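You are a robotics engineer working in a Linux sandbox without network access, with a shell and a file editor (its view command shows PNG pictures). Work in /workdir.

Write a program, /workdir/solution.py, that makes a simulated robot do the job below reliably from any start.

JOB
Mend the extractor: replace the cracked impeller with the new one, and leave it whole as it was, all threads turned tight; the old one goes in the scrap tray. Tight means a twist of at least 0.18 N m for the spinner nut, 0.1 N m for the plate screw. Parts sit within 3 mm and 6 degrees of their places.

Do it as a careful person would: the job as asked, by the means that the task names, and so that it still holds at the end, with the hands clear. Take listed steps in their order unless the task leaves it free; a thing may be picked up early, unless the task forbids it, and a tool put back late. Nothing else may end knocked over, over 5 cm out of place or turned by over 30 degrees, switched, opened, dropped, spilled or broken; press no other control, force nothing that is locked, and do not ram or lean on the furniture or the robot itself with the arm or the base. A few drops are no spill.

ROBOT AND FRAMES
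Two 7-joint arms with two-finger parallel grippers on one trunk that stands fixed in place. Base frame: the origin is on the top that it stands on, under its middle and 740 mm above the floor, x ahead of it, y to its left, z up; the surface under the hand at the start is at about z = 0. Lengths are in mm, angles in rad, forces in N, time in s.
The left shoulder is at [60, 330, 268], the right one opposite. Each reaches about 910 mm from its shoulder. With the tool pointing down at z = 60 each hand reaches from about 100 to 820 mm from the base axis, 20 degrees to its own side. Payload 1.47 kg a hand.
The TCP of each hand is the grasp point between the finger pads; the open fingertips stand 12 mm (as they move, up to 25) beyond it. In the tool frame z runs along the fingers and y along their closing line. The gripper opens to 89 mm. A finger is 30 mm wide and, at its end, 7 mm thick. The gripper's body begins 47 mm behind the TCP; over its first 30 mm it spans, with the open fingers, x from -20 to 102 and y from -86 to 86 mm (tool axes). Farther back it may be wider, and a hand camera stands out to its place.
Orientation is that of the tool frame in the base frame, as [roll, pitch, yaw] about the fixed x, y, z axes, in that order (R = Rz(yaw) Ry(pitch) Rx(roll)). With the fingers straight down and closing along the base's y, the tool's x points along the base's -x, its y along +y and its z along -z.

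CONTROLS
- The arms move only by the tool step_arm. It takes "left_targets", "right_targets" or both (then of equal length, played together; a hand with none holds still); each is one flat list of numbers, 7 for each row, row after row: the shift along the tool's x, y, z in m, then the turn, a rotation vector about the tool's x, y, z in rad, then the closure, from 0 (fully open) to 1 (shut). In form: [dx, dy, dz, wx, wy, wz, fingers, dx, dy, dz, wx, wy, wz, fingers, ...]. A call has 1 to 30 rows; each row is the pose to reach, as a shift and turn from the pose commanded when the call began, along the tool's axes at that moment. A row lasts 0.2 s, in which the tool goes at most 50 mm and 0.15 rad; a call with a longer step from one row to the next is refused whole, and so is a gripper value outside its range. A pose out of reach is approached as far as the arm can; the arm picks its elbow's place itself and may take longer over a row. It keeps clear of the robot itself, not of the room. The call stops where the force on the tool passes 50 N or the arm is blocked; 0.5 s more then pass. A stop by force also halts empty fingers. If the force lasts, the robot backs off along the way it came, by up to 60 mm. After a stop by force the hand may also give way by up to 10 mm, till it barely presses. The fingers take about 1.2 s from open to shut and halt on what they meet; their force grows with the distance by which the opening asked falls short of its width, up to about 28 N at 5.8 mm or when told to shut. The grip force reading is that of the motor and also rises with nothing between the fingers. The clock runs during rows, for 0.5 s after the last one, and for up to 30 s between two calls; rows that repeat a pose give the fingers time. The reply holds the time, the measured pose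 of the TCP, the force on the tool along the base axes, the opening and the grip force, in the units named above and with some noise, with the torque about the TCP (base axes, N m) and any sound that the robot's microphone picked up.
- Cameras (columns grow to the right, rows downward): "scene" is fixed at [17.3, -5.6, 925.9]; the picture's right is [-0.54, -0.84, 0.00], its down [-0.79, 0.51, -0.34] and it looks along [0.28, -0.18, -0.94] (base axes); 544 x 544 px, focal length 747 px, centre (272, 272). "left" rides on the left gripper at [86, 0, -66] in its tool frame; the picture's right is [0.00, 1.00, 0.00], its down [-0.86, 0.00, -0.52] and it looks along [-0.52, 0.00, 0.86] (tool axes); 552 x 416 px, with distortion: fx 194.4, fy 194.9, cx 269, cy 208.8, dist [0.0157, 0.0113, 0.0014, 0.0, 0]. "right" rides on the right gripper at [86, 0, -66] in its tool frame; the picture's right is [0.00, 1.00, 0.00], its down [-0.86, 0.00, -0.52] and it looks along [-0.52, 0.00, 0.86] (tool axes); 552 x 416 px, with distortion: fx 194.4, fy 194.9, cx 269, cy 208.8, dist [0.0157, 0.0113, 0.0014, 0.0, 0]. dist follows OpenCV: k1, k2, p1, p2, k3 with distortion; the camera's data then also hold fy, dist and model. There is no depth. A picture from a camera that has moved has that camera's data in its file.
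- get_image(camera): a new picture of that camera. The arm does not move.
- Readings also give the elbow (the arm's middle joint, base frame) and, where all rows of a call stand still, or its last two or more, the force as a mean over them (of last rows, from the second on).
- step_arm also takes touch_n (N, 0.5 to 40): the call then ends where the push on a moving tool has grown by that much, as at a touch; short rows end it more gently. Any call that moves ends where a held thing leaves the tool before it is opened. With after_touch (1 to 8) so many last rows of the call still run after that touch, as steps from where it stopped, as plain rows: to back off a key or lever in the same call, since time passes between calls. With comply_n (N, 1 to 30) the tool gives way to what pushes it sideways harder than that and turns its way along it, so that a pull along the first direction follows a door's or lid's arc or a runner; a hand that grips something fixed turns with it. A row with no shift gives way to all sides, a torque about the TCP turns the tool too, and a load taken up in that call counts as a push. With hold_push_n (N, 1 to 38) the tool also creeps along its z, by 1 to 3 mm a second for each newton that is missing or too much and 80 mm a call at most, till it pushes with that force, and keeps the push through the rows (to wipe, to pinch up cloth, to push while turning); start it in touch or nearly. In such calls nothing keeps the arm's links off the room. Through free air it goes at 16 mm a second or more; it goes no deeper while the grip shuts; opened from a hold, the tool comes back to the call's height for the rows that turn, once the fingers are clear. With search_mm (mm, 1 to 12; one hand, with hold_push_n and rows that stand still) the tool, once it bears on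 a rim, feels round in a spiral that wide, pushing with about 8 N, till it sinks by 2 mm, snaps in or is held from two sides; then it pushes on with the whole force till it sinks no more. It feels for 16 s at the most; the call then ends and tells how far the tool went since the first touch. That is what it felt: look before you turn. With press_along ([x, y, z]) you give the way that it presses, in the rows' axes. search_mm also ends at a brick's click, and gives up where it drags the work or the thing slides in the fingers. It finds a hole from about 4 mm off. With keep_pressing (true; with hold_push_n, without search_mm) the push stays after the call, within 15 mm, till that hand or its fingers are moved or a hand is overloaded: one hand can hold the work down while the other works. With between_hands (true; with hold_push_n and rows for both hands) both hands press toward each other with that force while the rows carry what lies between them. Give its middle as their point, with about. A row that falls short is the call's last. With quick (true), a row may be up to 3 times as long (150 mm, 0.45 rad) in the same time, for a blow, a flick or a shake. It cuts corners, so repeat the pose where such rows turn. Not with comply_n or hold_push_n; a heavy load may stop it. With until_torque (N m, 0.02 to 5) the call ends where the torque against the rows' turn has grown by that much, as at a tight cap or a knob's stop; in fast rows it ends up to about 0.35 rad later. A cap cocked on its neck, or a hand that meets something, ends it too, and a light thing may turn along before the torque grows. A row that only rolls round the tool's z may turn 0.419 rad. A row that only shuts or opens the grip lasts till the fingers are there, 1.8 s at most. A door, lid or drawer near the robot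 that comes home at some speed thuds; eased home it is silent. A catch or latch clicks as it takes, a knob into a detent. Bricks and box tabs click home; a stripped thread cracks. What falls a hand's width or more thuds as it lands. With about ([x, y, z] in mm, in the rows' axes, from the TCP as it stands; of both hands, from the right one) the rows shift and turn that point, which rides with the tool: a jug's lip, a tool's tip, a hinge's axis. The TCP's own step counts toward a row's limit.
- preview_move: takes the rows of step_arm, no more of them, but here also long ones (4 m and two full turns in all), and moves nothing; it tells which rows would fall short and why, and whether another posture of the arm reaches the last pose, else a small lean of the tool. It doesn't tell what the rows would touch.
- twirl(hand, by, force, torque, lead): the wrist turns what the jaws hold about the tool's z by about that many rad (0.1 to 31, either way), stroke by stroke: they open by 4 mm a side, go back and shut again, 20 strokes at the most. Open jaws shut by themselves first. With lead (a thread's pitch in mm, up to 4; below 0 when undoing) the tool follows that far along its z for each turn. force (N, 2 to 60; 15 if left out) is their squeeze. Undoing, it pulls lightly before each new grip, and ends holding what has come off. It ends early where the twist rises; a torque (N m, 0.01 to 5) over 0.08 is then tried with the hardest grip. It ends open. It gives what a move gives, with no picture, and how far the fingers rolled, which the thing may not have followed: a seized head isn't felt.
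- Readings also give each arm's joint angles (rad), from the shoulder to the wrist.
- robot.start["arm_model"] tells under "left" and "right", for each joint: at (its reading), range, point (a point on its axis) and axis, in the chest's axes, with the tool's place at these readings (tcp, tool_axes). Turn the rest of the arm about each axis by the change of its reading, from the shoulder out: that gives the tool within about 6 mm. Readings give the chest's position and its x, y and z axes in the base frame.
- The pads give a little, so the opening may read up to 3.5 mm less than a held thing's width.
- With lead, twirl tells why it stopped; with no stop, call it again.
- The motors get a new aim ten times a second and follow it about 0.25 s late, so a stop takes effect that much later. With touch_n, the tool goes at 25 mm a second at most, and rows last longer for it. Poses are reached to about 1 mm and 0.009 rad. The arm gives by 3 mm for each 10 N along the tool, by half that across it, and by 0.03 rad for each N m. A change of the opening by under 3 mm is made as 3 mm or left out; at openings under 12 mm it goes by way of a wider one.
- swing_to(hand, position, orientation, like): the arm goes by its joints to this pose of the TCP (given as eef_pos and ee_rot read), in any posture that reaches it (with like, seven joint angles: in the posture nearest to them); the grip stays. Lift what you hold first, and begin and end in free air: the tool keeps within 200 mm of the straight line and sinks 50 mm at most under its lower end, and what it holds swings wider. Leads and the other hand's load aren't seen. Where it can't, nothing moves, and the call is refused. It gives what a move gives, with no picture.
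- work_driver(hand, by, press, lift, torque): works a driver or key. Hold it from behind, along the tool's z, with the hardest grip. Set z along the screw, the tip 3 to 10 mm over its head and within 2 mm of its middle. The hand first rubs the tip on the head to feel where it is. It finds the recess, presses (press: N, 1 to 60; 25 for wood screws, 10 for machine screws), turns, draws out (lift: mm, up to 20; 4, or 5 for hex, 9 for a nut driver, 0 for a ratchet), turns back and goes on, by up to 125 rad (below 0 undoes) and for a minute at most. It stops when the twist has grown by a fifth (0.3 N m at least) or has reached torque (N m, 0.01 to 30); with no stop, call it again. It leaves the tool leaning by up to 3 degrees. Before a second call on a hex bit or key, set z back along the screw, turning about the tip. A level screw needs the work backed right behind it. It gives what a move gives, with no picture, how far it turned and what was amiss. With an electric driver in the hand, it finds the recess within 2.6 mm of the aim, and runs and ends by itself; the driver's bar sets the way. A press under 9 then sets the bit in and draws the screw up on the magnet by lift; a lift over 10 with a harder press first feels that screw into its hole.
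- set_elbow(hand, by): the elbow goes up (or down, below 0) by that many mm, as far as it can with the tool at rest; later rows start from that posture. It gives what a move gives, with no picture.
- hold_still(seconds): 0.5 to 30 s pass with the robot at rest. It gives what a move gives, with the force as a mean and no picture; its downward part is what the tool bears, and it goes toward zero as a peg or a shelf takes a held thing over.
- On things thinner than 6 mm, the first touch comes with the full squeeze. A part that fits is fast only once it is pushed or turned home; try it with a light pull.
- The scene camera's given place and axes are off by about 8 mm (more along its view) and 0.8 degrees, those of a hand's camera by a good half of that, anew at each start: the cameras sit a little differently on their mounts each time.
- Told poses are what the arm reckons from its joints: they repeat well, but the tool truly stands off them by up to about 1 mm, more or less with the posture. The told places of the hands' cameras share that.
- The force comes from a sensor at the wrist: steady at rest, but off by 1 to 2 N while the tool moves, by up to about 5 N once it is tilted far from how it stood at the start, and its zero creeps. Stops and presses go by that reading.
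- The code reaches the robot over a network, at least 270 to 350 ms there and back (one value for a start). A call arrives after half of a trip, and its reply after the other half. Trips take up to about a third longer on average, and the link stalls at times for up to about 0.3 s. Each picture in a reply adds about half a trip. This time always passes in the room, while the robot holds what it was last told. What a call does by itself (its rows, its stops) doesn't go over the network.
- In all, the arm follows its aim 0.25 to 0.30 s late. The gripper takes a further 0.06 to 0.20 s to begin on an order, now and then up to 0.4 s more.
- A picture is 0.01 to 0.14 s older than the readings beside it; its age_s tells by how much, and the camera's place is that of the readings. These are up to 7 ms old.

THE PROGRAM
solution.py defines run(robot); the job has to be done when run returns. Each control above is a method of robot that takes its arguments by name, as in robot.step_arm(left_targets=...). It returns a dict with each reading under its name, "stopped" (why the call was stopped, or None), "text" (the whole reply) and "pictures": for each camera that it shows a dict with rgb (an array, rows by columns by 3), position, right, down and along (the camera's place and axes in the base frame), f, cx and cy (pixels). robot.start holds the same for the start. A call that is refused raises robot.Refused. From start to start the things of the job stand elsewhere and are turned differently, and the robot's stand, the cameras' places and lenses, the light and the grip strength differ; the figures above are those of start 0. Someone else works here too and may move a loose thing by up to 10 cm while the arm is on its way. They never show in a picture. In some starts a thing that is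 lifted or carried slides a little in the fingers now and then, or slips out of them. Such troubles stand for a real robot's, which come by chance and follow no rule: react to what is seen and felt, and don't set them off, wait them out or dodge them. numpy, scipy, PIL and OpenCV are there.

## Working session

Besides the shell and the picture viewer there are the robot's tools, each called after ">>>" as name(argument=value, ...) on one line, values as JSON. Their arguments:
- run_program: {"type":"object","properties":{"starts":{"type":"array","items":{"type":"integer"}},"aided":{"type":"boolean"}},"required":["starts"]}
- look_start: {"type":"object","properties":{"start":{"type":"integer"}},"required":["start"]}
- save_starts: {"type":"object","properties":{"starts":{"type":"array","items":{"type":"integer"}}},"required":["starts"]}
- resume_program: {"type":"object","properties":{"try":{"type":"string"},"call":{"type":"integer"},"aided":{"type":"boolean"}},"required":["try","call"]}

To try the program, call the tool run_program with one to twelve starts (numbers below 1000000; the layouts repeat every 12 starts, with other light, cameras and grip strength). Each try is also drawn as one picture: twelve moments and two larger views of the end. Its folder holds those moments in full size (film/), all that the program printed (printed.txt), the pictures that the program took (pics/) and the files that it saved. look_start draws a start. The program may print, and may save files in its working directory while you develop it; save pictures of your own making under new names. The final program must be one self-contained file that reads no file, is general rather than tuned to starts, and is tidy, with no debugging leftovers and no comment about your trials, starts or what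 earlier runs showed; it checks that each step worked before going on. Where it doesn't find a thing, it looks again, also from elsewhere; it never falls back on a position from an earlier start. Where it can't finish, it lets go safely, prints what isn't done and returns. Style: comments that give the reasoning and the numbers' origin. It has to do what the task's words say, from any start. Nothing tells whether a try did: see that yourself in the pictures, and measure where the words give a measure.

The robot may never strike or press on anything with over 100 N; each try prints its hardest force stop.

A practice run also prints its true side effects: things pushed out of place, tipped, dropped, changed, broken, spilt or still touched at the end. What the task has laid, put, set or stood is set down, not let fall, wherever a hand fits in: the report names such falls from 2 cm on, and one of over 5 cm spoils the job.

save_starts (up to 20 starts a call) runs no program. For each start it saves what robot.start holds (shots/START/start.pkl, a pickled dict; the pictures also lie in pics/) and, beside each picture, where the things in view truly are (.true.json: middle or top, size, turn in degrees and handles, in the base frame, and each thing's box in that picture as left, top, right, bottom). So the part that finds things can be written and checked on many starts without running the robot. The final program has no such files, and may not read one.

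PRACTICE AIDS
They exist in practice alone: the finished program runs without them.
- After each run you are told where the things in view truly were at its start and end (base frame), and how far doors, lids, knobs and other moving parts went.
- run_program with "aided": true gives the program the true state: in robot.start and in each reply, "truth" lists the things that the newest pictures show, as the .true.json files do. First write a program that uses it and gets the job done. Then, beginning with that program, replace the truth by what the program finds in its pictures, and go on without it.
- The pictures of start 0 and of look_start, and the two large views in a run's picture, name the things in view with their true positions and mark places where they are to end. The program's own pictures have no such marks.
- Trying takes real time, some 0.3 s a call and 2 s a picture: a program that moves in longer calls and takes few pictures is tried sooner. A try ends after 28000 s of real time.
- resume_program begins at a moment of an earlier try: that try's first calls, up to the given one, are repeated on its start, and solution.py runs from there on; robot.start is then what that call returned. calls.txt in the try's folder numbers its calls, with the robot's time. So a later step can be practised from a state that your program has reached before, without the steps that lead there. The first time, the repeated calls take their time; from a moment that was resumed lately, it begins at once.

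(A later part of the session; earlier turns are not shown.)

>>> run_program(starts=[144,145,146,147,148,149,150,151,152,153,154,155], aided=true)

```text
start 144: the program ran to its end; ended at 1210 s after 772 calls; force stops 0; side effects: none; picture: runs/047_start144/film.png
truly, at the start (base frame, mm): fan housing middle [237.0, -176.0, 31.0], turned -102.0 degrees; new impeller middle [190.0, 25.0, 17.0], turned -106.0 degrees; inlet plate middle [220.0, -173.0, 59.0], turned -102.0 degrees; spinner nut middle [220.0, -173.0, 52.0], turned -102.0 degrees; fan grille middle [220.0, -173.0, 73.0], turned -102.0 degrees; cracked impeller middle [220.0, -173.0, 29.0], turned -102.0 degrees; scrap tray top [234.0, -389.0, 4.0], turned -109.0 degrees; fan leaflet middle [525.0, -156.0, 133.0], turned -93.0 degrees; scrap tray middle [234.0, -389.0, 15.0], turned -109.0 degrees; screwdriver stand middle [53.0, -524.0, 43.0], turned -121.0 degrees
truly, at the end (base frame, mm): fan housing middle [236.0, -176.0, 31.0], turned -104.0 degrees; new impeller middle [190.0, 25.0, 17.0], turned -106.0 degrees; inlet plate middle [220.0, -173.0, 59.0], turned -104.0 degrees; spinner nut middle [220.0, -172.0, 52.0], turned -104.0 degrees; plate screw middle [234.0, -113.0, 57.0], turned -42.0 degrees; plate screw middle [205.0, -231.0, 57.0], turned 123.0 degrees; fan grille middle [319.0, 159.0, 16.0], turned -33.0 degrees; cracked impeller middle [220.0, -172.0, 29.0], turned -104.0 degrees; scrap tray top [234.0, -389.0, 4.0], turned -109.0 degrees; scrap tray middle [234.0, -389.0, 15.0], turned -109.0 degrees; fan leaflet middle [525.0, -156.0, 133.0], turned -93.0 degrees; cross screwdriver middle [91.0, -514.0, 114.0], turned -125.0 degrees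; screwdriver stand middle [53.0, -524.0, 43.0], turned -121.0 degrees
== DONE

start 145: the program ran to its end; ended at 723 s after 360 calls; force stops 0; side effects: none; picture: runs/047_start145/film.png
truly, at the start (base frame, mm): fan housing middle [175.0, -135.0, 31.0], turned -29.0 degrees; new impeller middle [182.0, 126.0, 17.0], turned -155.0 degrees; inlet plate middle [167.0, -150.0, 59.0], turned -29.0 degrees; fan grille middle [167.0, -150.0, 73.0], turned -29.0 degrees; cracked impeller middle [167.0, -150.0, 29.0], turned -29.0 degrees; scrap tray top [322.0, -402.0, 4.0], turned -68.0 degrees; fan leaflet middle [492.0, -60.0, 133.0], turned -77.0 degrees; scrap tray middle [322.0, -402.0, 15.0], turned -68.0 degrees
truly, at the end (base frame, mm): fan housing middle [176.0, -136.0, 31.0], turned -30.0 degrees; new impeller middle [182.0, 126.0, 17.0], turned -155.0 degrees; inlet plate middle [167.0, -151.0, 59.0], turned -30.0 degrees; spinner nut middle [167.0, -151.0, 52.0], turned -30.0 degrees; plate screw middle [114.0, -121.0, 57.0], turned 32.0 degrees; plate screw middle [220.0, -182.0, 57.0], turned 177.0 degrees; fan grille middle [299.0, 240.0, 16.0], turned 38.0 degrees; cracked impeller middle [167.0, -151.0, 29.0], turned -30.0 degrees; scrap tray top [322.0, -402.0, 4.0], turned -68.0 degrees; scrap tray middle [322.0, -402.0, 15.0], turned -68.0 degrees; cross screwdriver middle [136.0, -471.0, 114.0], turned -90.0 degrees; fan leaflet middle [492.0, -60.0, 133.0], turned -77.0 degrees; screwdriver stand middle [112.0, -502.0, 43.0], turned -85.0 degrees
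While undoing the plate screws: no hand can reach the driver.
While xseat: right hand: stopped in row 9 (right hand): the held thing left the tool; the commanded pose is now the measured one.
== FAILED xseat

start 146: the program ran to its end; ended at 1573 s after 965 calls; force stops 0; side effects: none; picture: runs/047_start146/film.png
truly, at the start (base frame, mm): fan housing middle [193.0, -96.0, 31.0], turned -77.0 degrees; new impeller middle [158.0, 90.0, 17.0], turned -149.0 degrees; inlet plate middle [176.0, -100.0, 59.0], turned -77.0 degrees; plate screw middle [190.0, -160.0, 51.0], turned -77.0 degrees; fan grille middle [176.0, -100.0, 73.0], turned -77.0 degrees; cracked impeller middle [176.0, -100.0, 29.0], turned -77.0 degrees; scrap tray top [313.0, -310.0, 4.0], turned -108.0 degrees; fan leaflet middle [460.0, 16.0, 133.0], turned -94.0 degrees; scrap tray middle [313.0, -310.0, 15.0], turned -108.0 degrees
truly, at the end (base frame, mm): fan housing middle [193.0, -91.0, 31.0], turned -76.0 degrees; new impeller middle [158.0, 90.0, 17.0], turned -149.0 degrees; inlet plate middle [176.0, -96.0, 59.0], turned -76.0 degrees; spinner nut middle [176.0, -95.0, 52.0], turned -76.0 degrees; plate screw middle [162.0, -36.0, 57.0], turned 64.0 degrees; plate screw middle [191.0, -155.0, 57.0], turned -55.0 degrees; fan grille middle [299.0, 360.0, 16.0], turned 36.0 degrees; cracked impeller middle [176.0, -95.0, 29.0], turned -76.0 degrees; scrap tray top [313.0, -310.0, 4.0], turned -108.0 degrees; scrap tray middle [313.0, -310.0, 15.0], turned -108.0 degrees; fan leaflet middle [460.0, 16.0, 133.0], turned -94.0 degrees; screwdriver stand middle [87.0, -456.0, 43.0], turned -89.0 degrees
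== DONE

start 147: the program ran to its end; ended at 1997 s after 1329 calls; force stops 0; side effects: none; picture: runs/047_start147/film.png
truly, at the start (base frame, mm): fan housing middle [184.0, -141.0, 31.0], turned -97.0 degrees; new impeller middle [214.0, 71.0, 17.0], turned 61.0 degrees; inlet plate middle [167.0, -139.0, 59.0], turned -97.0 degrees; fan grille middle [167.0, -139.0, 73.0], turned -97.0 degrees; cracked impeller middle [167.0, -139.0, 29.0], turned -97.0 degrees; scrap tray top [239.0, -436.0, 4.0], turned -75.0 degrees; fan leaflet middle [496.0, -272.0, 133.0], turned -79.0 degrees; scrap tray middle [239.0, -436.0, 15.0], turned -75.0 degrees; cross screwdriver middle [61.0, -460.0, 114.0], turned -66.0 degrees
truly, at the end (base frame, mm): fan housing middle [184.0, -140.0, 31.0], turned -99.0 degrees; new impeller middle [214.0, 71.0, 17.0], turned 61.0 degrees; inlet plate middle [167.0, -138.0, 59.0], turned -99.0 degrees; spinner nut middle [167.0, -137.0, 52.0], turned -99.0 degrees; plate screw middle [177.0, -77.0, 57.0], turned -168.0 degrees; plate screw middle [157.0, -198.0, 57.0], turned 122.0 degrees; fan grille middle [402.0, 79.0, 16.0], turned -101.0 degrees; cracked impeller middle [167.0, -137.0, 29.0], turned -99.0 degrees; scrap tray top [239.0, -436.0, 4.0], turned -75.0 degrees; scrap tray middle [239.0, -436.0, 15.0], turned -75.0 degrees; cross screwdriver middle [60.0, -460.0, 114.0], turned -65.0 degrees; fan leaflet middle [496.0, -272.0, 133.0], turned -79.0 degrees; screwdriver stand middle [51.0, -499.0, 43.0], turned -61.0 degrees
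== DONE

start 148: the program ran to its end; ended at 791 s after 399 calls; force stops 0; side effects: xf plate is still touched; picture: runs/047_start148/film.png
truly, at the start (base frame, mm): fan housing middle [241.0, -50.0, 31.0], turned 51.0 degrees; new impeller middle [10.0, -165.0, 17.0], turned -151.0 degrees; inlet plate middle [255.0, -61.0, 59.0], turned 51.0 degrees; spinner nut middle [255.0, -61.0, 52.0], turned 51.0 degrees; plate screw middle [293.0, -13.0, 51.0], turned 51.0 degrees; fan grille middle [255.0, -61.0, 73.0], turned 51.0 degrees; cracked impeller middle [255.0, -61.0, 29.0], turned 51.0 degrees; scrap tray top [126.0, 174.0, 4.0], turned 95.0 degrees; cross screwdriver middle [292.0, 350.0, 114.0], turned 117.0 degrees; screwdriver stand middle [299.0, 389.0, 43.0], turned 122.0 degrees
truly, at the end (base frame, mm): fan housing middle [245.0, -50.0, 31.0], turned 51.0 degrees; new impeller middle [10.0, -165.0, 17.0], turned -151.0 degrees; inlet plate middle [258.0, -62.0, 64.0], turned 51.0 degrees; spinner nut middle [258.0, -61.0, 52.0], turned 51.0 degrees; plate screw middle [220.0, -108.0, 57.0], turned -126.0 degrees; fan grille middle [299.0, 160.0, 16.0], turned 92.0 degrees; cracked impeller middle [258.0, -61.0, 29.0], turned 51.0 degrees; scrap tray top [126.0, 174.0, 4.0], turned 95.0 degrees; scrap tray middle [126.0, 174.0, 15.0], turned 95.0 degrees; cross screwdriver middle [290.0, 349.0, 114.0], turned 104.0 degrees; fan leaflet middle [-168.0, 16.0, 133.0], turned 91.0 degrees; screwdriver stand middle [299.0, 388.0, 43.0], turned 121.0 degrees
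While x on: the plate doesn't go into its place.
== DONE

start 149: the program ran to its end; ended at 996 s after 577 calls; force stops 0; side effects: xf plate is still touched; picture: runs/047_start149/film.png
truly, at the start (base frame, mm): fan housing middle [230.0, -57.0, 31.0], turned -110.0 degrees; new impeller middle [121.0, 131.0, 17.0], turned 90.0 degrees; inlet plate middle [214.0, -51.0, 59.0], turned -110.0 degrees; spinner nut middle [214.0, -51.0, 52.0], turned -110.0 degrees; plate screw middle [235.0, 6.0, 51.0], turned -110.0 degrees; fan grille middle [214.0, -51.0, 73.0], turned -110.0 degrees; cracked impeller middle [214.0, -51.0, 29.0], turned -110.0 degrees; scrap tray top [241.0, -305.0, 4.0], turned -89.0 degrees; fan leaflet middle [483.0, -151.0, 133.0], turned -94.0 degrees; scrap tray middle [241.0, -305.0, 15.0], turned -89.0 degrees
truly, at the end (base frame, mm): fan housing middle [234.0, -54.0, 31.0], turned -110.0 degrees; new impeller middle [121.0, 131.0, 17.0], turned 90.0 degrees; inlet plate middle [217.0, -49.0, 68.0], turned -110.0 degrees; spinner nut middle [217.0, -48.0, 52.0], turned -110.0 degrees; plate screw middle [238.0, 9.0, 59.0], turned -128.0 degrees; fan grille middle [301.0, 180.0, 16.0], turned -61.0 degrees; cracked impeller middle [217.0, -48.0, 29.0], turned -110.0 degrees; scrap tray top [241.0, -305.0, 4.0], turned -89.0 degrees; scrap tray middle [241.0, -305.0, 15.0], turned -89.0 degrees; fan leaflet middle [483.0, -151.0, 133.0], turned -94.0 degrees; cross screwdriver middle [195.0, -436.0, 114.0], turned -70.0 degrees; screwdriver stand middle [172.0, -467.0, 43.0], turned -84.0 degrees
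While x on: the plate doesn't go into the rim.
== DONE

start 150: the program ran to its end; ended at 667 s after 355 calls; force stops 0; side effects: none; picture: runs/047_start150/film.png
truly, at the start (base frame, mm): fan housing middle [185.0, -31.0, 31.0], turned -36.0 degrees; new impeller middle [210.0, 236.0, 17.0], turned -102.0 degrees; inlet plate middle [175.0, -45.0, 59.0], turned -36.0 degrees; fan grille middle [175.0, -45.0, 73.0], turned -36.0 degrees; cracked impeller middle [175.0, -45.0, 29.0], turned -36.0 degrees; scrap tray top [270.0, -271.0, 4.0], turned -83.0 degrees; cross screwdriver middle [198.0, -421.0, 114.0], turned -98.0 degrees; fan leaflet middle [495.0, -136.0, 133.0], turned -89.0 degrees; scrap tray middle [270.0, -271.0, 15.0], turned -83.0 degrees; screwdriver stand middle [170.0, -449.0, 43.0], turned -93.0 degrees
truly, at the end (base frame, mm): fan housing middle [185.0, -32.0, 31.0], turned -36.0 degrees; new impeller middle [210.0, 236.0, 17.0], turned -102.0 degrees; inlet plate middle [362.0, -500.0, 7.0], turned -97.0 degrees; spinner nut middle [175.0, -46.0, 52.0], turned -36.0 degrees; plate screw middle [416.0, -462.0, 8.0], turned 123.0 degrees; plate screw middle [356.0, -560.0, 9.0], turned 144.0 degrees; fan grille middle [360.0, 199.0, 16.0], turned -91.0 degrees; cracked impeller middle [175.0, -46.0, 29.0], turned -36.0 degrees; scrap tray top [270.0, -271.0, 4.0], turned -83.0 degrees; cross screwdriver middle [198.0, -422.0, 114.0], turned -91.0 degrees; screwdriver stand middle [169.0, -448.0, 43.0], turned -93.0 degrees; scrap tray middle [270.0, -271.0, 15.0], turned -83.0 degrees; fan leaflet middle [495.0, -136.0, 133.0], turned -89.0 degrees
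While x on: right hand: stopped in row 1 (right hand): the held thing left the tool; the commanded pose is now the measured one.
== DONE

start 151: the program ran to its end; ended at 1254 s after 766 calls; force stops 0; side effects: none; picture: runs/047_start151/film.png
truly, at the start (base frame, mm): fan housing middle [84.0, 159.0, 31.0], turned -96.0 degrees; new impeller middle [265.0, 260.0, 17.0], turned -82.0 degrees; inlet plate middle [67.0, 160.0, 59.0], turned -96.0 degrees; fan grille middle [67.0, 160.0, 73.0], turned -96.0 degrees; cracked impeller middle [67.0, 160.0, 29.0], turned -96.0 degrees; scrap tray top [276.0, -66.0, 4.0], turned -104.0 degrees; fan leaflet middle [486.0, 38.0, 133.0], turned -94.0 degrees; scrap tray middle [276.0, -66.0, 15.0], turned -104.0 degrees
truly, at the end (base frame, mm): fan housing middle [186.0, 118.0, 31.0], turned -97.0 degrees; new impeller middle [265.0, 260.0, 17.0], turned -82.0 degrees; inlet plate middle [169.0, 120.0, 59.0], turned -97.0 degrees; spinner nut middle [169.0, 120.0, 52.0], turned -96.0 degrees; plate screw middle [176.0, 181.0, 57.0], turned 69.0 degrees; plate screw middle [162.0, 59.0, 57.0], turned 60.0 degrees; fan grille middle [279.0, 441.0, 16.0], turned -2.0 degrees; cracked impeller middle [169.0, 120.0, 29.0], turned -97.0 degrees; scrap tray top [276.0, -66.0, 4.0], turned -104.0 degrees; cross screwdriver middle [59.0, -106.0, 114.0], turned -59.0 degrees; scrap tray middle [276.0, -66.0, 15.0], turned -104.0 degrees; screwdriver stand middle [55.0, -147.0, 43.0], turned -52.0 degrees; fan leaflet middle [486.0, 38.0, 133.0], turned -94.0 degrees
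== DONE

start 152: the program ran to its end; ended at 866 s after 461 calls; force stops 1, the hardest at 50 N; side effects: xf plate is still touched; picture: runs/047_start152/film.png
truly, at the start (base frame, mm): fan housing middle [204.0, -123.0, 31.0], turned -44.0 degrees; new impeller middle [289.0, 82.0, 17.0], turned 147.0 degrees; inlet plate middle [192.0, -135.0, 59.0], turned -44.0 degrees; spinner nut middle [192.0, -135.0, 52.0], turned -44.0 degrees; plate screw middle [235.0, -178.0, 51.0], turned -44.0 degrees; fan grille middle [192.0, -135.0, 73.0], turned -44.0 degrees; cracked impeller middle [192.0, -135.0, 29.0], turned -44.0 degrees; scrap tray top [233.0, -438.0, 4.0], turned -102.0 degrees; fan leaflet middle [504.0, -170.0, 133.0], turned -93.0 degrees; scrap tray middle [233.0, -438.0, 15.0], turned -102.0 degrees
truly, at the end (base frame, mm): fan housing middle [211.0, -95.0, 31.0], turned -24.0 degrees; new impeller middle [289.0, 82.0, 17.0], turned 147.0 degrees; inlet plate middle [204.0, -111.0, 64.0], turned -24.0 degrees; spinner nut middle [205.0, -111.0, 52.0], turned -23.0 degrees; plate screw middle [142.0, -90.0, 61.0], turned 35.0 degrees; plate screw middle [260.0, -135.0, 57.0], turned 151.0 degrees; fan grille middle [140.0, 139.0, 16.0], turned -100.0 degrees; cracked impeller middle [205.0, -111.0, 29.0], turned -24.0 degrees; scrap tray top [233.0, -438.0, 4.0], turned -102.0 degrees; fan leaflet middle [504.0, -170.0, 133.0], turned -93.0 degrees; scrap tray middle [233.0, -438.0, 15.0], turned -102.0 degrees
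While x on: right hand: stopped in row 1 (right hand): the force on the tool passed its limit at 50 N (the readings are from after the stop); the commanded pose is now the measured one.
== DONE

start 153: the program ran to its end; ended at 639 s after 324 calls; force stops 0; side effects: xf plate is still touched; picture: runs/047_start153/film.png
truly, at the start (base frame, mm): fan housing middle [191.0, 111.0, 31.0], turned -97.0 degrees; new impeller middle [216.0, 406.0, 17.0], turned -167.0 degrees; inlet plate middle [174.0, 113.0, 59.0], turned -97.0 degrees; spinner nut middle [174.0, 113.0, 52.0], turned -97.0 degrees; fan grille middle [174.0, 113.0, 73.0], turned -97.0 degrees; cracked impeller middle [174.0, 113.0, 29.0], turned -97.0 degrees; scrap tray top [246.0, -119.0, 4.0], turned -90.0 degrees; fan leaflet middle [472.0, 102.0, 133.0], turned -99.0 degrees; scrap tray middle [246.0, -119.0, 15.0], turned -90.0 degrees; cross screwdriver middle [133.0, -106.0, 114.0], turned -97.0 degrees
truly, at the end (base frame, mm): fan housing middle [192.0, 113.0, 31.0], turned -97.0 degrees; new impeller middle [216.0, 406.0, 17.0], turned -167.0 degrees; inlet plate middle [175.0, 114.0, 66.0], turned -97.0 degrees; spinner nut middle [175.0, 115.0, 52.0], turned -97.0 degrees; plate screw middle [182.0, 175.0, 57.0], turned 9.0 degrees; plate screw middle [175.0, 54.0, 61.0], turned 47.0 degrees; cracked impeller middle [175.0, 115.0, 29.0], turned -97.0 degrees; scrap tray top [246.0, -119.0, 4.0], turned -90.0 degrees; cross screwdriver middle [132.0, -105.0, 114.0], turned -76.0 degrees; screwdriver stand middle [105.0, -134.0, 43.0], turned -92.0 degrees; scrap tray middle [246.0, -119.0, 15.0], turned -90.0 degrees; fan leaflet middle [472.0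, 102.0, 133.0], turned -99.0 degrees
While x on: the plate doesn't go into the rim.
== DONE

start 154: the program ran to its end; ended at 1036 s after 594 calls; force stops 0; side effects: none; picture: runs/047_start154/film.png
truly, at the start (base frame, mm): fan housing middle [89.0, -154.0, 31.0], turned -87.0 degrees; new impeller middle [133.0, 2.0, 17.0], turned 165.0 degrees; inlet plate middle [72.0, -155.0, 59.0], turned -87.0 degrees; fan grille middle [72.0, -155.0, 73.0], turned -87.0 degrees; cracked impeller middle [72.0, -155.0, 29.0], turned -87.0 degrees; scrap tray top [227.0, -358.0, 4.0], turned -82.0 degrees; fan leaflet middle [437.0, -250.0, 133.0], turned -85.0 degrees; scrap tray middle [227.0, -358.0, 15.0], turned -82.0 degrees
truly, at the end (base frame, mm): fan housing middle [170.0, -153.0, 31.0], turned -87.0 degrees; new impeller middle [133.0, 2.0, 17.0], turned 165.0 degrees; inlet plate middle [153.0, -153.0, 59.0], turned -87.0 degrees; spinner nut middle [153.0, -154.0, 52.0], turned -87.0 degrees; plate screw middle [154.0, -94.0, 59.0], turned 141.0 degrees; plate screw middle [156.0, -219.0, 59.0], turned -81.0 degrees; fan grille middle [299.0, 79.0, 16.0], turned -75.0 degrees; cracked impeller middle [153.0, -154.0, 29.0], turned -87.0 degrees; scrap tray top [227.0, -358.0, 4.0], turned -82.0 degrees; scrap tray middle [227.0, -358.0, 15.0], turned -82.0 degrees; fan leaflet middle [437.0, -250.0, 133.0], turned -85.0 degrees; cross screwdriver middle [71.0, -465.0, 114.0], turned -96.0 degrees; screwdriver stand middle [43.0, -494.0, 43.0], turned -90.0 degrees
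== DONE

start 155: the program ran to its end; ended at 815 s after 476 calls; force stops 0; side effects: none; picture: runs/047_start155/film.png
truly, at the start (base frame, mm): fan housing middle [231.0, -185.0, 31.0], turned -87.0 degrees; new impeller middle [176.0, 11.0, 17.0], turned 114.0 degrees; inlet plate middle [214.0, -186.0, 59.0], turned -87.0 degrees; spinner nut middle [214.0, -186.0, 52.0], turned -87.0 degrees; fan grille middle [214.0, -186.0, 73.0], turned -87.0 degrees; cracked impeller middle [214.0, -186.0, 29.0], turned -87.0 degrees; scrap tray top [271.0, -408.0, 4.0], turned -91.0 degrees; fan leaflet middle [497.0, -119.0, 133.0], turned -84.0 degrees; scrap tray middle [271.0, -408.0, 15.0], turned -91.0 degrees
truly, at the end (base frame, mm): fan housing middle [230.0, -186.0, 31.0], turned -87.0 degrees; new impeller middle [176.0, 11.0, 17.0], turned 114.0 degrees; inlet plate middle [213.0, -187.0, 59.0], turned -87.0 degrees; spinner nut middle [213.0, -187.0, 52.0], turned -87.0 degrees; plate screw middle [210.0, -126.0, 57.0], turned -24.0 degrees; plate screw middle [213.0, -253.0, 59.0], turned -10.0 degrees; fan grille middle [220.0, 181.0, 16.0], turned -107.0 degrees; cracked impeller middle [213.0, -187.0, 29.0], turned -87.0 degrees; scrap tray top [271.0, -408.0, 4.0], turned -91.0 degrees; scrap tray middle [271.0, -408.0, 15.0], turned -91.0 degrees; fan leaflet middle [497.0, -119.0, 133.0], turned -84.0 degrees; cross screwdriver middle [120.0, -486.0, 114.0], turned -78.0 degrees; screwdriver stand middle [98.0, -518.0, 43.0], turned -82.0 degrees
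== DONE
```

```bash
cd /workdir; for s in 144 146 147; do echo "--- $s"; grep -E "^X|^While" runs/047_start$s/log.txt | cut -c3-150 | head -36; done
```

```text
--- 144
trial 0
  dipped   [(60, -1, 57, 0), (-62, 0, 57, 0)] [(56.0, 1)]
  side +1 False idle -1.6 now -1.5/0.4/0.06: -1.6/0.5/0.00 -1.5/0.5/0.02 -3.1/0.4/0.14 -1.7/0.9/0.00 -1.6/0.4/0.01 -1.9/0.7/-0.02 -2.1/0.7/-0.03
  dipped   [(60, -1, 57, 0), (-62, 0, 57, 0)] [(56.0, 0)]
  side +1 True idle -1.6 now -1.3/1.6/-0.00: -1.7/1.0/0.04 -1.7/0.6/-0.00 -1.7/0.4/-0.01 -1.7/1.1/0.00 -4.7/1.7/0.20
  side -1 False idle -1.6 now -1.3/2.4/0.06: -1.2/2.3/0.04 -1.6/3.0/0.05 -2.0/1.1/0.04 -2.3/2.2/0.00 -3.4/2.3/0.05 -1.9/1.7/0.14 -1.5/0.3/0.08
  dipped   [(60, -1, 57, 0), (-62, 0, 57, 0)] [(56.0, 1)]
  side -1 True idle -1.6 now -1.6/0.6/0.03: -1.6/0.8/-0.00 -1.5/0.8/0.02 -1.9/1.0/0.03 -2.5/0.9/0.01 -3.0/1.1/-0.01 -4.3/0.9/-0.15
  END      [(61, -1, 57, 0), (-61, 1, 57, 0)] [(52.0, 0)]
trial 1
  dipped   [(62, 0, 57, 0), (-61, 0, 57, 0)] [(58.0, 1)]
  side +1 True idle -1.8 now -1.7/0.4/0.04: -2.2/0.9/0.11 -3.1/0.7/0.17 -4.0/0.8/0.21
  side -1 True idle -1.8 now -1.8/0.7/0.04: -2.2/0.6/0.05 -2.0/1.9/-0.00 -4.1/0.7/-0.09
  END      [(62, 0, 57, 0), (-60, 0, 57, 0)] [(52.0, 0)]
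trial 2
  dipped   [(62, 0, 57, 0), (-60, 0, 57, 0)] [(56.0, 0)]
  side +1 False idle -1.9 now -1.7/0.4/0.03: -1.8/0.8/0.07 -1.8/0.7/0.06 -2.5/0.5/0.08 -2.9/0.1/0.13 -2.0/0.6/0.01 -2.1/0.7/-0.01 -1.9/0.7/0.02
  dipped   [(61, 0, 57, 0), (-61, 0, 57, 0)] [(57.0, 1)]
  side +1 True idle -1.9 now -1.9/0.4/0.03: -1.9/0.4/0.02 -1.8/0.4/0.04 -2.1/0.4/0.04 -3.7/0.6/0.13
  side -1 True idle -1.9 now -1.5/0.4/0.03: -1.6/0.3/0.06 -1.8/0.1/0.03 -4.0/0.9/-0.10
  END      [(62, 0, 57, 0), (-60, 0, 57, 0)] [(52.0, 0)]
trial 3
  dipped   [(62, 0, 57, 0), (-60, 0, 57, 0)] [(57.0, 0)]
  side +1 True idle -1.7 now -1.3/1.2/0.03: -1.9/0.2/0.04 -2.5/0.2/0.08 -2.5/0.1/0.09 -4.1/0.4/0.19
  side -1 True idle -1.7 now -1.7/0.4/-0.03: -1.8/0.2/0.02 -1.6/0.3/0.04 -1.9/0.4/0.06 -3.7/0.3/-0.08
  END      [(63, 0, 57, 0), (-59, 1, 57, 0)] [(52.0, 0)]
  yank -1.8/0.2/-0.03 -1.9/0.4/0.02 -2.4/1.1/-0.03 -1.7/2.6/-0.03 -2.2/2.7/-0.07 -1.6/1.1/-0.00 -2.0/2.6/-0.06 -1.6/2.5/-0.04 -1.6/2.5/-0.05 -1.5/3.
  yanked   [(62, -1, 63, 3), (-61, 0, 57, 0)] [(60.0, 3)]
trial 4
  dipped   [(60, 0, 57, 0), (-61, 0, 57, 0)] [(58.0, 1)]
  side +1 False idle -1.7 now -2.0/1.9/0.04: -1.7/0.5/0.00 -3.1/0.1/0.10 -3.4/0.3/0.12 -2.8/0.8/-0.05 -2.7/0.4/-0.02 -2.4/0.5/-0.01 -2.3/0.3/0.01
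  dipped   [(61, 0, 57, 0), (-61, 0, 57, 0)] [(57.0, 0)]
  side +1 True idle -1.7 now -1.8/0.2/0.02: -2.2/0.3/-0.01 -2.2/0.2/-0.01 -3.7/0.2/0.10
  side -1 False idle -1.7 now -2.0/0.4/-0.05: -1.9/0.4/-0.04 -2.7/1.7/-0.07 -3.2/2.5/-0.04 -1.0/2.5/-0.05 -0.9/3.2/-0.08 -1.4/2.0/-0.10 -2.0/0.4/-0.
  dipped   [(61, 0, 57, 0), (-60, 0, 57, 0)] [(57.0, 2)]
  side -1 False idle -1.7 now -1.8/0.5/-0.06: -1.6/0.5/-0.06 -1.9/0.4/-0.05 -3.4/0.4/-0.07 -1.6/0.7/0.04 -1.9/0.4/-0.01 -2.2/0.4/-0.06 -2.2/0.3/-0.0
--- 146
trial 0
  dipped   [(61, 1, 60, 20), (-61, 0, 57, 0)] [(57.0, 0)]
  side +1 False idle -1.8 now -1.7/0.9/-0.08: -1.4/1.0/-0.07 -1.6/0.9/-0.04 -1.1/1.4/-0.09 -1.4/2.2/-0.11 -1.5/0.8/-0.12 -1.4/1.1/-0.05 -0.9/2.1/-0.
  dipped   [(60, 1, 57, 0), (-62, 1, 57, 0)] [(57.0, 1)]
  side +1 False idle -1.8 now -2.0/1.1/-0.10: -1.4/0.9/-0.07 -1.6/1.2/-0.09 -2.4/0.9/-0.07 -2.5/0.9/-0.06 -1.0/1.2/-0.14 -1.0/1.2/-0.17 -1.6/1.0/-0.
  dipped   [(60, 1, 57, 0), (-62, 1, 57, 0)] [(57.0, 2)]
  side +1 False idle -1.8 now -1.3/1.0/-0.08: -1.3/1.0/-0.08 -2.1/0.3/-0.07 -2.1/0.7/-0.06 -1.9/0.9/-0.09 -2.0/1.1/-0.10 -1.9/1.1/-0.04 -1.8/0.5/-0.
  dipped   [(60, 1, 57, 0), (-62, 1, 57, 0)] [(57.0, 3)]
  side +1 False idle -1.8 now -2.4/1.6/-0.19: -2.8/1.3/-0.14 -2.4/1.2/-0.09 -2.3/1.2/-0.12 -2.3/1.1/-0.10 -3.5/1.3/-0.02 -2.4/1.0/-0.10 -2.1/1.3/-0.
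  dipped   [(60, 2, 57, 0), (-62, 2, 57, 0)] [(57.0, 2)]
  side +1 False idle -1.8 now -1.3/1.0/-0.17: -1.7/1.1/-0.03 -1.4/1.2/-0.05 -1.2/1.0/-0.07 -1.5/1.1/-0.08 -1.6/1.0/-0.06 -1.6/1.1/-0.09 -1.2/2.1/-0.
  dipped   [(60, 2, 57, 0), (-62, 2, 57, 0)] [(57.0, 3)]
  side -1 True idle -1.8 now -1.2/1.2/-0.13: -3.2/1.1/-0.24 -3.9/0.3/-0.24
  END      [(60, 2, 57, 0), (-62, 2, 57, 0)] [(52.0, 0)]
trial 1
  dipped   [(61, 2, 57, 0), (-61, 1, 57, 0)] [(57.0, 0)]
  side +1 True idle -1.5 now -1.1/1.0/-0.05: -0.8/1.2/-0.06 -0.9/1.0/-0.04 -3.5/1.1/0.00
  side -1 False idle -1.5 now -1.5/1.0/-0.09: -0.9/1.0/-0.08 -1.0/0.9/-0.07 -2.0/1.1/-0.14 -0.8/0.9/-0.06 -1.0/0.9/-0.06 -0.9/1.3/-0.11 -1.5/0.2/-0.
  dipped   [(61, 2, 57, 0), (-61, 1, 57, 0)] [(57.0, 1)]
  side -1 True idle -1.5 now -1.2/1.0/-0.10: -1.0/0.9/-0.06 -1.3/1.0/-0.05 -1.1/1.2/-0.07 -1.1/1.1/-0.08 -4.1/1.7/-0.24
  END      [(61, 1, 57, 0), (-61, 1, 57, 0)] [(52.0, 0)]
trial 2
  dipped   [(61, 1, 57, 0), (-62, 1, 57, 0)] [(57.0, 0)]
  side +1 False idle -0.8 now -0.9/0.9/-0.07: -0.8/0.9/-0.07 -1.4/1.2/-0.08 -1.6/1.6/-0.09 -1.4/0.5/-0.13 -1.1/0.7/-0.06 -1.1/2.1/-0.07 -1.2/1.4/-0.
  dipped   [(61, 1, 57, 0), (-62, 1, 57, 0)] [(57.0, 2)]
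  side +1 True idle -0.8 now -0.9/1.3/-0.16: -1.0/1.0/-0.08 -0.9/0.8/-0.05 -0.9/1.1/-0.07 -3.2/0.8/0.05
  side -1 False idle -0.8 now -0.8/1.1/-0.09: -2.1/1.6/-0.20 -0.6/1.0/-0.13 -1.0/1.2/-0.14 -0.8/1.3/-0.18 -0.8/1.3/-0.14 -0.7/1.0/-0.14 -1.2/0.9/-0.
  dipped   [(61, 1, 57, 0), (-62, 1, 57, 0)] [(57.0, 0)]
  side -1 False idle -0.8 now -0.8/0.9/-0.11: -1.0/0.6/-0.09 -1.2/0.7/-0.11 -2.6/0.8/-0.23 -0.7/1.0/-0.13 -0.7/1.2/-0.09 -0.8/1.0/-0.09 -0.8/0.9/-0.
  dipped   [(61, 1, 57, 0), (-62, 1, 57, 0)] [(57.0, 1)]
  side -1 True idle -0.8 now -0.8/0.9/-0.11: -0.9/0.6/-0.07 -0.3/1.0/-0.12 -1.5/1.0/-0.12 -3.6/1.8/-0.32
  END      [(61, 1, 57, 0), (-62, 1, 57, 0)] [(52.0, 0)]
trial 3
  dipped   [(61, 1, 57, 0), (-61, 0, 57, 0)] [(56.0, 0)]
  side +1 True idle -0.8 now -0.6/1.1/-0.10: -1.1/0.9/-0.12 -1.3/1.1/-0.15 -2.7/0.7/-0.01
  side -1 True idle -0.8 now -0.6/1.2/-0.13: -0.7/1.1/-0.10 -1.1/1.1/-0.11 -2.7/0.9/-0.22
--- 147
trial 0
  dipped   [(62, 1, 57, 0), (-60, 1, 57, 0)] [(56.0, 0)]
  side +1 False idle -0.7 now -0.9/0.4/-0.03: -1.0/0.2/0.00 -0.8/0.5/-0.05 -2.5/0.1/0.07 -0.6/0.2/0.01 -1.1/0.1/0.00 -1.0/0.6/-0.04 -1.3/0.5/0.01
  dipped   [(61, 1, 57, 0), (-61, 2, 57, 0)] [(56.0, 1)]
  side +1 True idle -0.7 now -0.8/0.3/-0.02: -1.1/0.5/-0.05 -1.0/0.5/-0.06 -0.9/0.4/-0.04 -1.4/0.4/-0.03 -1.6/0.4/0.00 -3.4/0.9/0.12
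  side -1 False idle -0.7 now -1.5/0.7/-0.02: -1.3/1.9/-0.06 -2.1/0.6/-0.10 -1.1/1.1/-0.05 -1.3/0.4/-0.03 -1.3/1.9/-0.07 -1.0/2.7/-0.00 -1.3/2.9/-0.
  dipped   [(62, 1, 57, 0), (-60, 2, 57, 0)] [(57.0, 0)]
  side -1 True idle -0.7 now -1.0/0.6/-0.06: -0.8/0.6/-0.08 -0.8/0.1/-0.05 -1.9/0.5/-0.19 -3.8/1.4/-0.23
  END      [(63, 0, 57, 0), (-59, 2, 57, 0)] [(52.0, 0)]
trial 1
  dipped   [(61, 1, 57, 0), (-61, 1, 57, 0)] [(56.0, 0)]
  side +1 True idle -1.1 now -1.1/1.6/-0.05: -1.2/1.3/-0.07 -0.9/1.1/-0.07 -2.9/0.6/0.04 -4.3/0.8/0.08
  side -1 True idle -1.1 now -1.3/1.0/-0.06: -1.5/1.5/-0.08 -1.7/1.0/-0.09 -1.7/1.1/-0.08 -3.8/0.9/-0.19
  END      [(61, 1, 57, 0), (-60, 1, 57, 0)] [(52.0, 0)]
trial 2
  dipped   [(61, 1, 57, 0), (-60, 2, 60, 23)] [(56.0, 0)]
  side +1 False idle -0.9 now -0.5/1.3/-0.07: -0.2/2.3/-0.08 -0.5/0.9/-0.03 -0.5/0.4/-0.06 -0.8/1.8/-0.12 -0.7/2.0/-0.10 -2.4/0.6/0.03 -0.7/1.1/-0.0
  dipped   [(61, 1, 57, 0), (-59, 2, 59, 32)] [(55.0, 0)]
  side +1 False idle -0.9 now -0.5/0.5/-0.07: -0.4/0.6/-0.09 -0.4/0.5/-0.09 -0.5/0.7/-0.12 -1.0/0.6/-0.06 -1.0/0.5/-0.03 -0.8/0.1/-0.09 -0.8/0.6/-0.
  dipped   [(61, 1, 57, 0), (-60, 2, 59, 30)] [(55.0, 1)]
  side +1 False idle -0.9 now -0.9/0.5/-0.10: -0.8/0.2/-0.06 -0.7/1.0/-0.06 -0.7/0.9/-0.07 -0.7/0.6/-0.11 -0.6/0.7/-0.13 -0.7/0.8/-0.14 -0.8/0.3/-0.
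  dipped   [(61, 1, 57, 0), (-60, 2, 59, 29)] [(55.0, 0)]
  side +1 False idle -0.9 now -0.9/0.4/-0.09: -1.0/0.4/-0.09 -1.1/0.2/-0.07 -1.2/0.4/-0.09 -0.8/0.5/-0.12 -1.0/0.5/-0.10 -0.8/0.5/-0.11 -0.7/0.2/-0.
  dipped   [(61, 1, 57, 0), (-59, 2, 59, 31)] [(55.0, 1)]
  side +1 False idle -0.9 now -1.0/0.7/-0.13: -0.7/0.6/-0.09 -0.8/0.3/-0.08 -0.9/0.9/-0.13 -1.2/0.8/-0.14 -1.0/0.8/-0.15 -0.9/0.8/-0.11 -0.9/0.3/-0.
  dipped   [(61, 1, 57, 0), (-60, 2, 60, 26)] [(55.0, 1)]
  side -1 False idle -0.9 now -0.8/0.5/-0.11: -0.9/0.7/-0.13 -0.8/0.5/-0.10 -1.2/0.9/-0.15 -0.8/1.1/-0.09 -1.0/0.9/-0.13 -0.8/0.6/-0.12 -0.7/1.5/-0.
  dipped   [(61, 1, 57, 0), (-57, 9, 56, 1)] [(55.0, 1)]
  side -1 False idle -0.9 now -0.5/0.7/-0.14: -0.7/1.0/-0.16 -1.0/1.2/-0.12 -0.8/0.8/-0.10 -1.2/0.5/-0.12 -1.4/1.7/-0.16 -1.2/1.8/-0.14 -1.1/1.2/-0.
  dipped   [(61, 1, 57, 0), (-57, 9, 57, 2)] [(56.0, 1)]
  side -1 False idle -0.9 now -0.7/0.6/-0.08: -0.7/0.6/-0.08 -0.7/0.8/-0.09 -0.7/0.3/-0.06 -0.9/2.0/-0.10 -0.8/2.8/-0.10 -1.1/2.4/-0.21 -1.2/1.9/-0.
  dipped   [(61, 1, 57, 0), (-57, 11, 57, 1)] [(56.0, 1)]
  side -1 False idle -0.9 now -0.9/0.8/-0.12: -0.9/0.4/-0.10 -0.6/0.4/-0.10 -1.1/1.0/-0.13 -0.9/0.5/-0.11 -0.6/0.4/-0.09 -1.4/0.3/-0.08 -0.9/0.6/-0.
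  dipped   [(61, 1, 57, 0), (-57, 12, 57, 2)] [(56.0, 1)]
  side -1 False idle -0.9 now -0.5/0.1/-0.05: -0.7/0.2/-0.06 -0.9/0.3/-0.07 -0.7/0.3/-0.08 -1.0/0.3/-0.09 -1.0/0.6/-0.13 -1.1/1.3/-0.13 -0.5/2.2/-0.
  END      [(61, 1, 57, 0), (-57, 16, 52, 2)] [(52.0, 0)]
```

```bash
cd /workdir; for s in 145 148 149 150 152 153 154 155; do echo "--- $s"; grep -E "^X|^While" runs/047_start$s/log.txt | sed -E 's/idle .*//' | cut -c3-90 | tr '\n' '|' | sed -E 's/ +/ /g; s/dipped/d/g; s/side//g; s/False/F/g; s/True/T/g; s/trial/\ntrial/g' | tail -3 | cut -c1-700; echo; done
```

```text
--- 145
ile undoing the plate screws: no hand can reach the driver.|
trial 0| d [(61, 1, 57, 0), (-62, 1, 57, 0)] [(57.0, 1)]|  +1 T |  -1 T | END [(60, 2, 57, 0), (-62, 1, 57, 0)] [(52.0, 0)]|ile xseat: right hand: stopped in row 9 (right hand): the held thing left the tool; the |

--- 148
trial 0| d [(62, 0, 57, 0), (-61, 0, 57, 0)] [(57.0, 1)]|  +1 T |  -1 T | END [(61, -1, 57, 0), (-60, -1, 57, 0)] [(52.0, 0)]|
trial 1| d [(62, 0, 57, 0), (-60, 0, 57, 0)] [(56.0, 1)]|  +1 T |  -1 T | END [(62, 0, 57, 0), (-60, 0, 57, 0)] [(52.0, 0)]|
trial 2| d [(60, -8, 56, 3), (-60, 0, 57, 0)] [(57.0, 3)]|  +1 T |  -1 T |ile x on: the plate doesn't go into its place.|

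--- 149
trial 2| d [(-62, 1, 57, 0)] [(57.0, 0)]|  +1 T |  -1 T | END [(61, 1, 57, 0), (-62, 1, 57, 0)] [(52.0, 0)]|
trial 3| d [(-61, 1, 57, 0)] [(56.0, 0)]|  +1 T |  -1 F | d [(-61, 2, 57, 0)] [(57.0, 1)]|  -1 T | END [(61, 0, 57, 0), (-61, 2, 57, 0)] [(52.0, 0)]| yank -1.1/0.7/0.09 -1.4/0.7/0.09 -1.2/0.2/0.07 -1.4/0.2/0.07 -1.4/0.1/0.04 -1.4/0.1/0.| yanked [(-62, 1, 57, 0)] [(60.0, 4)]|
trial 4|ile x on: the plate doesn't go into the rim.|

--- 150

trial 0| d [(61, 1, 57, 0), (-60, 1, 57, 0)] [(56.0, 0)]|  +1 F | d [(62, 0, 57, 0), (-60, 1, 57, 0)] [(56.0, 2)]|  +1 T |  -1 T | END [(62, 0, 57, 0), (-60, 1, 57, 0)] [(52.0, 0)]|
trial 1|ile x on: right hand: stopped in row 1 (right hand): the held thing left the tool; the c|

--- 152
trial 0| d [(61, 0, 57, 0), (-58, 3, 57, 13)] [(58.0, 1)]|  +1 T |  -1 T | END [(62, 0, 57, 0), (-61, 1, 57, 0)] [(52.0, 0)]|
trial 1| d [(61, -1, 57, 0), (-61, 0, 57, 0)] [(57.0, 0)]|  +1 T |  -1 F | d [(62, 0, 57, 0), (-60, 1, 57, 0)] [(57.0, 1)]|  -1 T | END [(62, 0, 57, 0), (-60, 1, 57, 0)] [(52.0, 0)]|
trial 2| d [(61, 0, 57, 0), (-65, -4, 61, 2)] [(58.0, 3)]|  +1 F | d [(61, -1, 57, 0), (-65, -4, 61, 3)] [(57.0, 3)]|  +1 F |ile x on: right hand: stopped in row 1 (right hand): the force on the tool passed its li|

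--- 153

trial 0| d [(59, 8, 58, 4), (-62, 1, 57, 0)] [(58.0, 3)]|  +1 F |ile x on: the plate doesn't go into the rim.|

--- 154

trial 0| d [(-61, -1, 57, 0)] [(56.0, 1)]|  +1 T |  -1 T | END [(61, -2, 57, 0), (-61, -1, 57, 0)] [(52.0, 0)]|
trial 1| d [(-58, 4, 66, 66)] [(57.0, 3)]|  +1 F | d [(-58, 4, 64, 65)] [(57.0, 3)]|  +1 F | d [(67, 1, 63, 68), (-58, 4, 64, 65)] [(57.0, 3)]|  +1 F | d [(66, 1, 63, 68), (-59, 4, 64, 65)] [(57.0, 3)]|  +1 F | d [(67, 0, 63, 67), (-58, 4, 64, 65)] [(56.0, 3)]|  +1 F | d [(66, 0, 63, 68), (-58, 4, 63, 65)] [(56.0, 3)]|  -1 F | d [(67, 0, 64, 67), (-58, 4, 63, 65)] [(57.0, 2)]|  -1 F | d [(67, 0, 64, 67), (-58, 4, 63, 65)] [(57.0, 2)]|  -1 F | d [(67, 1, 64, 67), (-58, 4, 63, 65)] [(57.0, 2)]|  -1 F | d [(66, 0, 64, 67), (-58, 4, 63, 65)] [(57.0, 2)]|  -1 F | END [(66, 1, 59, 68), (-59, 4, 59, 67)] [(52.0, 0)]|

--- 155

trial 0| d [(60, 0, 57, 0), (-62, 0, 57, 0)] [(56.0, 1)]|  +1 T |  -1 T | END [(60, 0, 57, 0), (-62, 0, 57, 0)] [(52.0, 0)]|
trial 1| d [(68, -5, 64, 74), (-62, 0, 57, 0)] [(56.0, 2)]|  +1 F | d [(67, -6, 64, 74), (-62, 0, 57, 0)] [(56.0, 2)]|  +1 F | d [(67, -5, 64, 74), (-62, 0, 57, 0)] [(57.0, 2)]|  +1 F | d [(67, -5, 65, 74), (-62, 0, 57, 0)] [(56.0, 2)]|  +1 F | d [(67, -5, 65, 74), (-62, 0, 57, 0)] [(56.0, 1)]|  +1 F | d [(67, -6, 64, 74), (-62, 0, 57, 0)] [(56.0, 1)]|  -1 T | END [(65, -3, 59, 67), (-62, 0, 57, 0)] [(52.0, 0)]|
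```

```bash
cd /workdir; for s in 145 150 152 153; do echo "--- $s"; grep -E "^While x" -B9 runs/047_start$s/log.txt | grep -vE "fit\[|search" | sed 's/ J-\?[0-9]*\/-\?[0-9]*\/-\?[0-9]*//; s/^ *//' | cut -c1-130; done
```

```text
--- 145
screws [([114.0, -121.0, 57.0], [48.0, 66.0], 0), ([220.0, -181.0, 57.0], [48.0, 66.0], 0)]
#356 t710 r align n3  (166.9 -152.0 139.8 y37.4 l5.3,4.2) F[0.1 0.6 0.3] Mz0.01 w88.8  
#357 t714 r fetch n14 t5 (166.4 -152.1 74.0 y37.4 l5.4,4.3) F[0.  0.4 0.2] Mz0.01 w88.8  
#358 t716 r grip n1  (166.6 -151.9 74.5 y37.4 l5.4,4.2) F[0.2 0.4 0.9] Mz0.03 w81.8  
#359 t720 r xplate n14  (166.6 -151.8 87.3 y37.4 l5.4,4.2) F[-0.1  0.5 -0.9] Mz0.01 w81.8  
#360 t723 r lift n10 t7 (166.8 -151.6 106.7 y37.4 l5.2,4.1) F[0.2 0.5 0.3] Mz-0.01 w19.1 row 9 (right hand): the held thing left t
While xseat: right hand: stopped in row 9 (right hand): the held thing left the tool; the commanded pose is now the measured one.
--- 150
#349 t655 r align n3  (361.3 -499.0 86.8 y-29.2 l-0.2,0.1) F[-0.2 -0.3  0.1] Mz-0.01 w88.8  
#350 t659 r fetch n14 t5 (361.1 -498.5 20.8 y-29.2 l0.2,-0.2) F[-0.4 -0.6  0.1] Mz-0.01 w88.8  
#351 t661 r grip n1  (361.2 -498.5 21.1 y-29.2 l0.2,-0.2) F[-0.7 -0.1  0.8] Mz-0.03 w82.0  
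#352 t664 r lift n10 t7 (360.6 -498.7 45.2 y-29.2 l0.2,-0.2) F[-0.7 -0.2 -1.3] Mz-0.01 w82.0  
#353 t666 r lift n5  (360.8 -498.8 98.5 y-29.3 l0.2,-0.1) F[-0.3 -0.2  0. ] Mz0.00 w82.0  
#355 t667 r travel n22  (359.1 -493.3 97.6 y-28.5 l0.1,-0.1) F[-0.4 -0.3 -0.3] Mz-0.01 w10.8 row 1 (right hand): the held thing le
While x on: right hand: stopped in row 1 (right hand): the held thing left the tool; the commanded pose is now the measured one.
--- 152
#454 t857 r clings n1  (204.4 -110.2 79.8 y45.3 l-1.0,1.2) F[ 0.5  0.3 -0.5] Mz0.04 w81.9  
#455 t858 r clings n1  (203.8 -110.4 79.8 y45.6 l-1.8,1.2) F[0.1 0.1 0.6] Mz0.01 w81.9  
#456 t860 r clings n4  (202.9 -110.4 81.3 y45.6 l-2.8,1.4) F[ 0.9  1.6 -1.3] Mz0.12 w81.9  
X   side +1 False idle -1.3 now 0.8/0.4/-0.12: -0.4/0.2/-0.01 2.7/1.1/0.27 0.3/0.4/0.05 0.0/1.0/-0.01 -1.2/0.5/-0.01 -0.5/0.6/0.02
#457 t861 r ease_plate n1  (203.0 -110.2 81.1 y45.5 l-2.8,1.5) F[ 0.8  1.2 -0.6] Mz0.06 w81.9  
#458 t862 r ease_plate n1  (203.3 -110.0 79.8 y45.3 l-2.1,1.3) F[ 0.3  0.2 -0.5] Mz0.02 w81.9  
#459 t864 r ease_plate n1  (204.4 -110.8 80.0 y45.4 l-1.4,1.1) F[ 0.   0.9 -0.7] Mz0.07 w81.9  
#460 t865 r ease_plate n1  (204.4 -110.9 79.8 y45.5 l-1.3,1.2) F[ 0.3  0.7 -0.8] Mz0.08 w81.9  
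#461 t866 r ease_plate n1  (204.1 -110.3 79.4 y45.1 l-0.9,0.8) F[ 0.3 -0.4 -1. ] Mz0.02 w81.9 row 1 (right hand): the force on the
While x on: right hand: stopped in row 1 (right hand): the force on the tool passed its limit at 50 N (the readings are from after
--- 153
#316 t614 l ease_plate n1  (173.2 116.2 80.1 y-29.4 l0.7,2.8) F[-0.2 -3.1  0.6] Mz-0.13 w82.1  
#317 t615 l ease_plate n1  (172.9 116.3 79.6 y-29.6 l0.5,2.4) F[-0.3 -1.5  0. ] Mz-0.07 w82.1  
#318 t616 l ease_plate n1  (173.0 116.1 79.5 y-29.6 l0.3,1.8) F[-0.1 -1.  -0.6] Mz0.00 w82.1  
#319 t617 l ease_plate n1  (173.1 116.1 79.6 y-29.6 l0.3,1.8) F[-0.2 -1.1 -0.5] Mz0.00 w82.1  
#320 t618 l ease_plate n1  (173.4 115.6 79.3 y-29.7 l0.3,1.3) F[-0.7  1.1  2.3] Mz-0.05 w82.1  
#321 t624 l ease_plate n28  (173.7 115.5 79.3 y-29.2 l0.5,1.3) F[-0.5 -0.6  2.6] Mz-0.03 w82.1  
#322 t631 l ease_plate n28  (173.8 115.5 79.3 y-29.4 l0.2,1.2) F[-0.6 -0.5  2.7] Mz0.05 w82.1  
#323 t637 l ease_plate n28  (173.9 115.6 79.6 y-29.3 l0.4,1.0) F[-0.4 -0.5  1.2] Mz0.03 w82.1  
#324 t638 l ease_plate n1  (173.9 115.2 79.7 y-29.3 l0.3,0.8) F[-1.1  1.8  4.8] Mz-0.01 w82.1  
While x on: the plate doesn't go into the rim.
```

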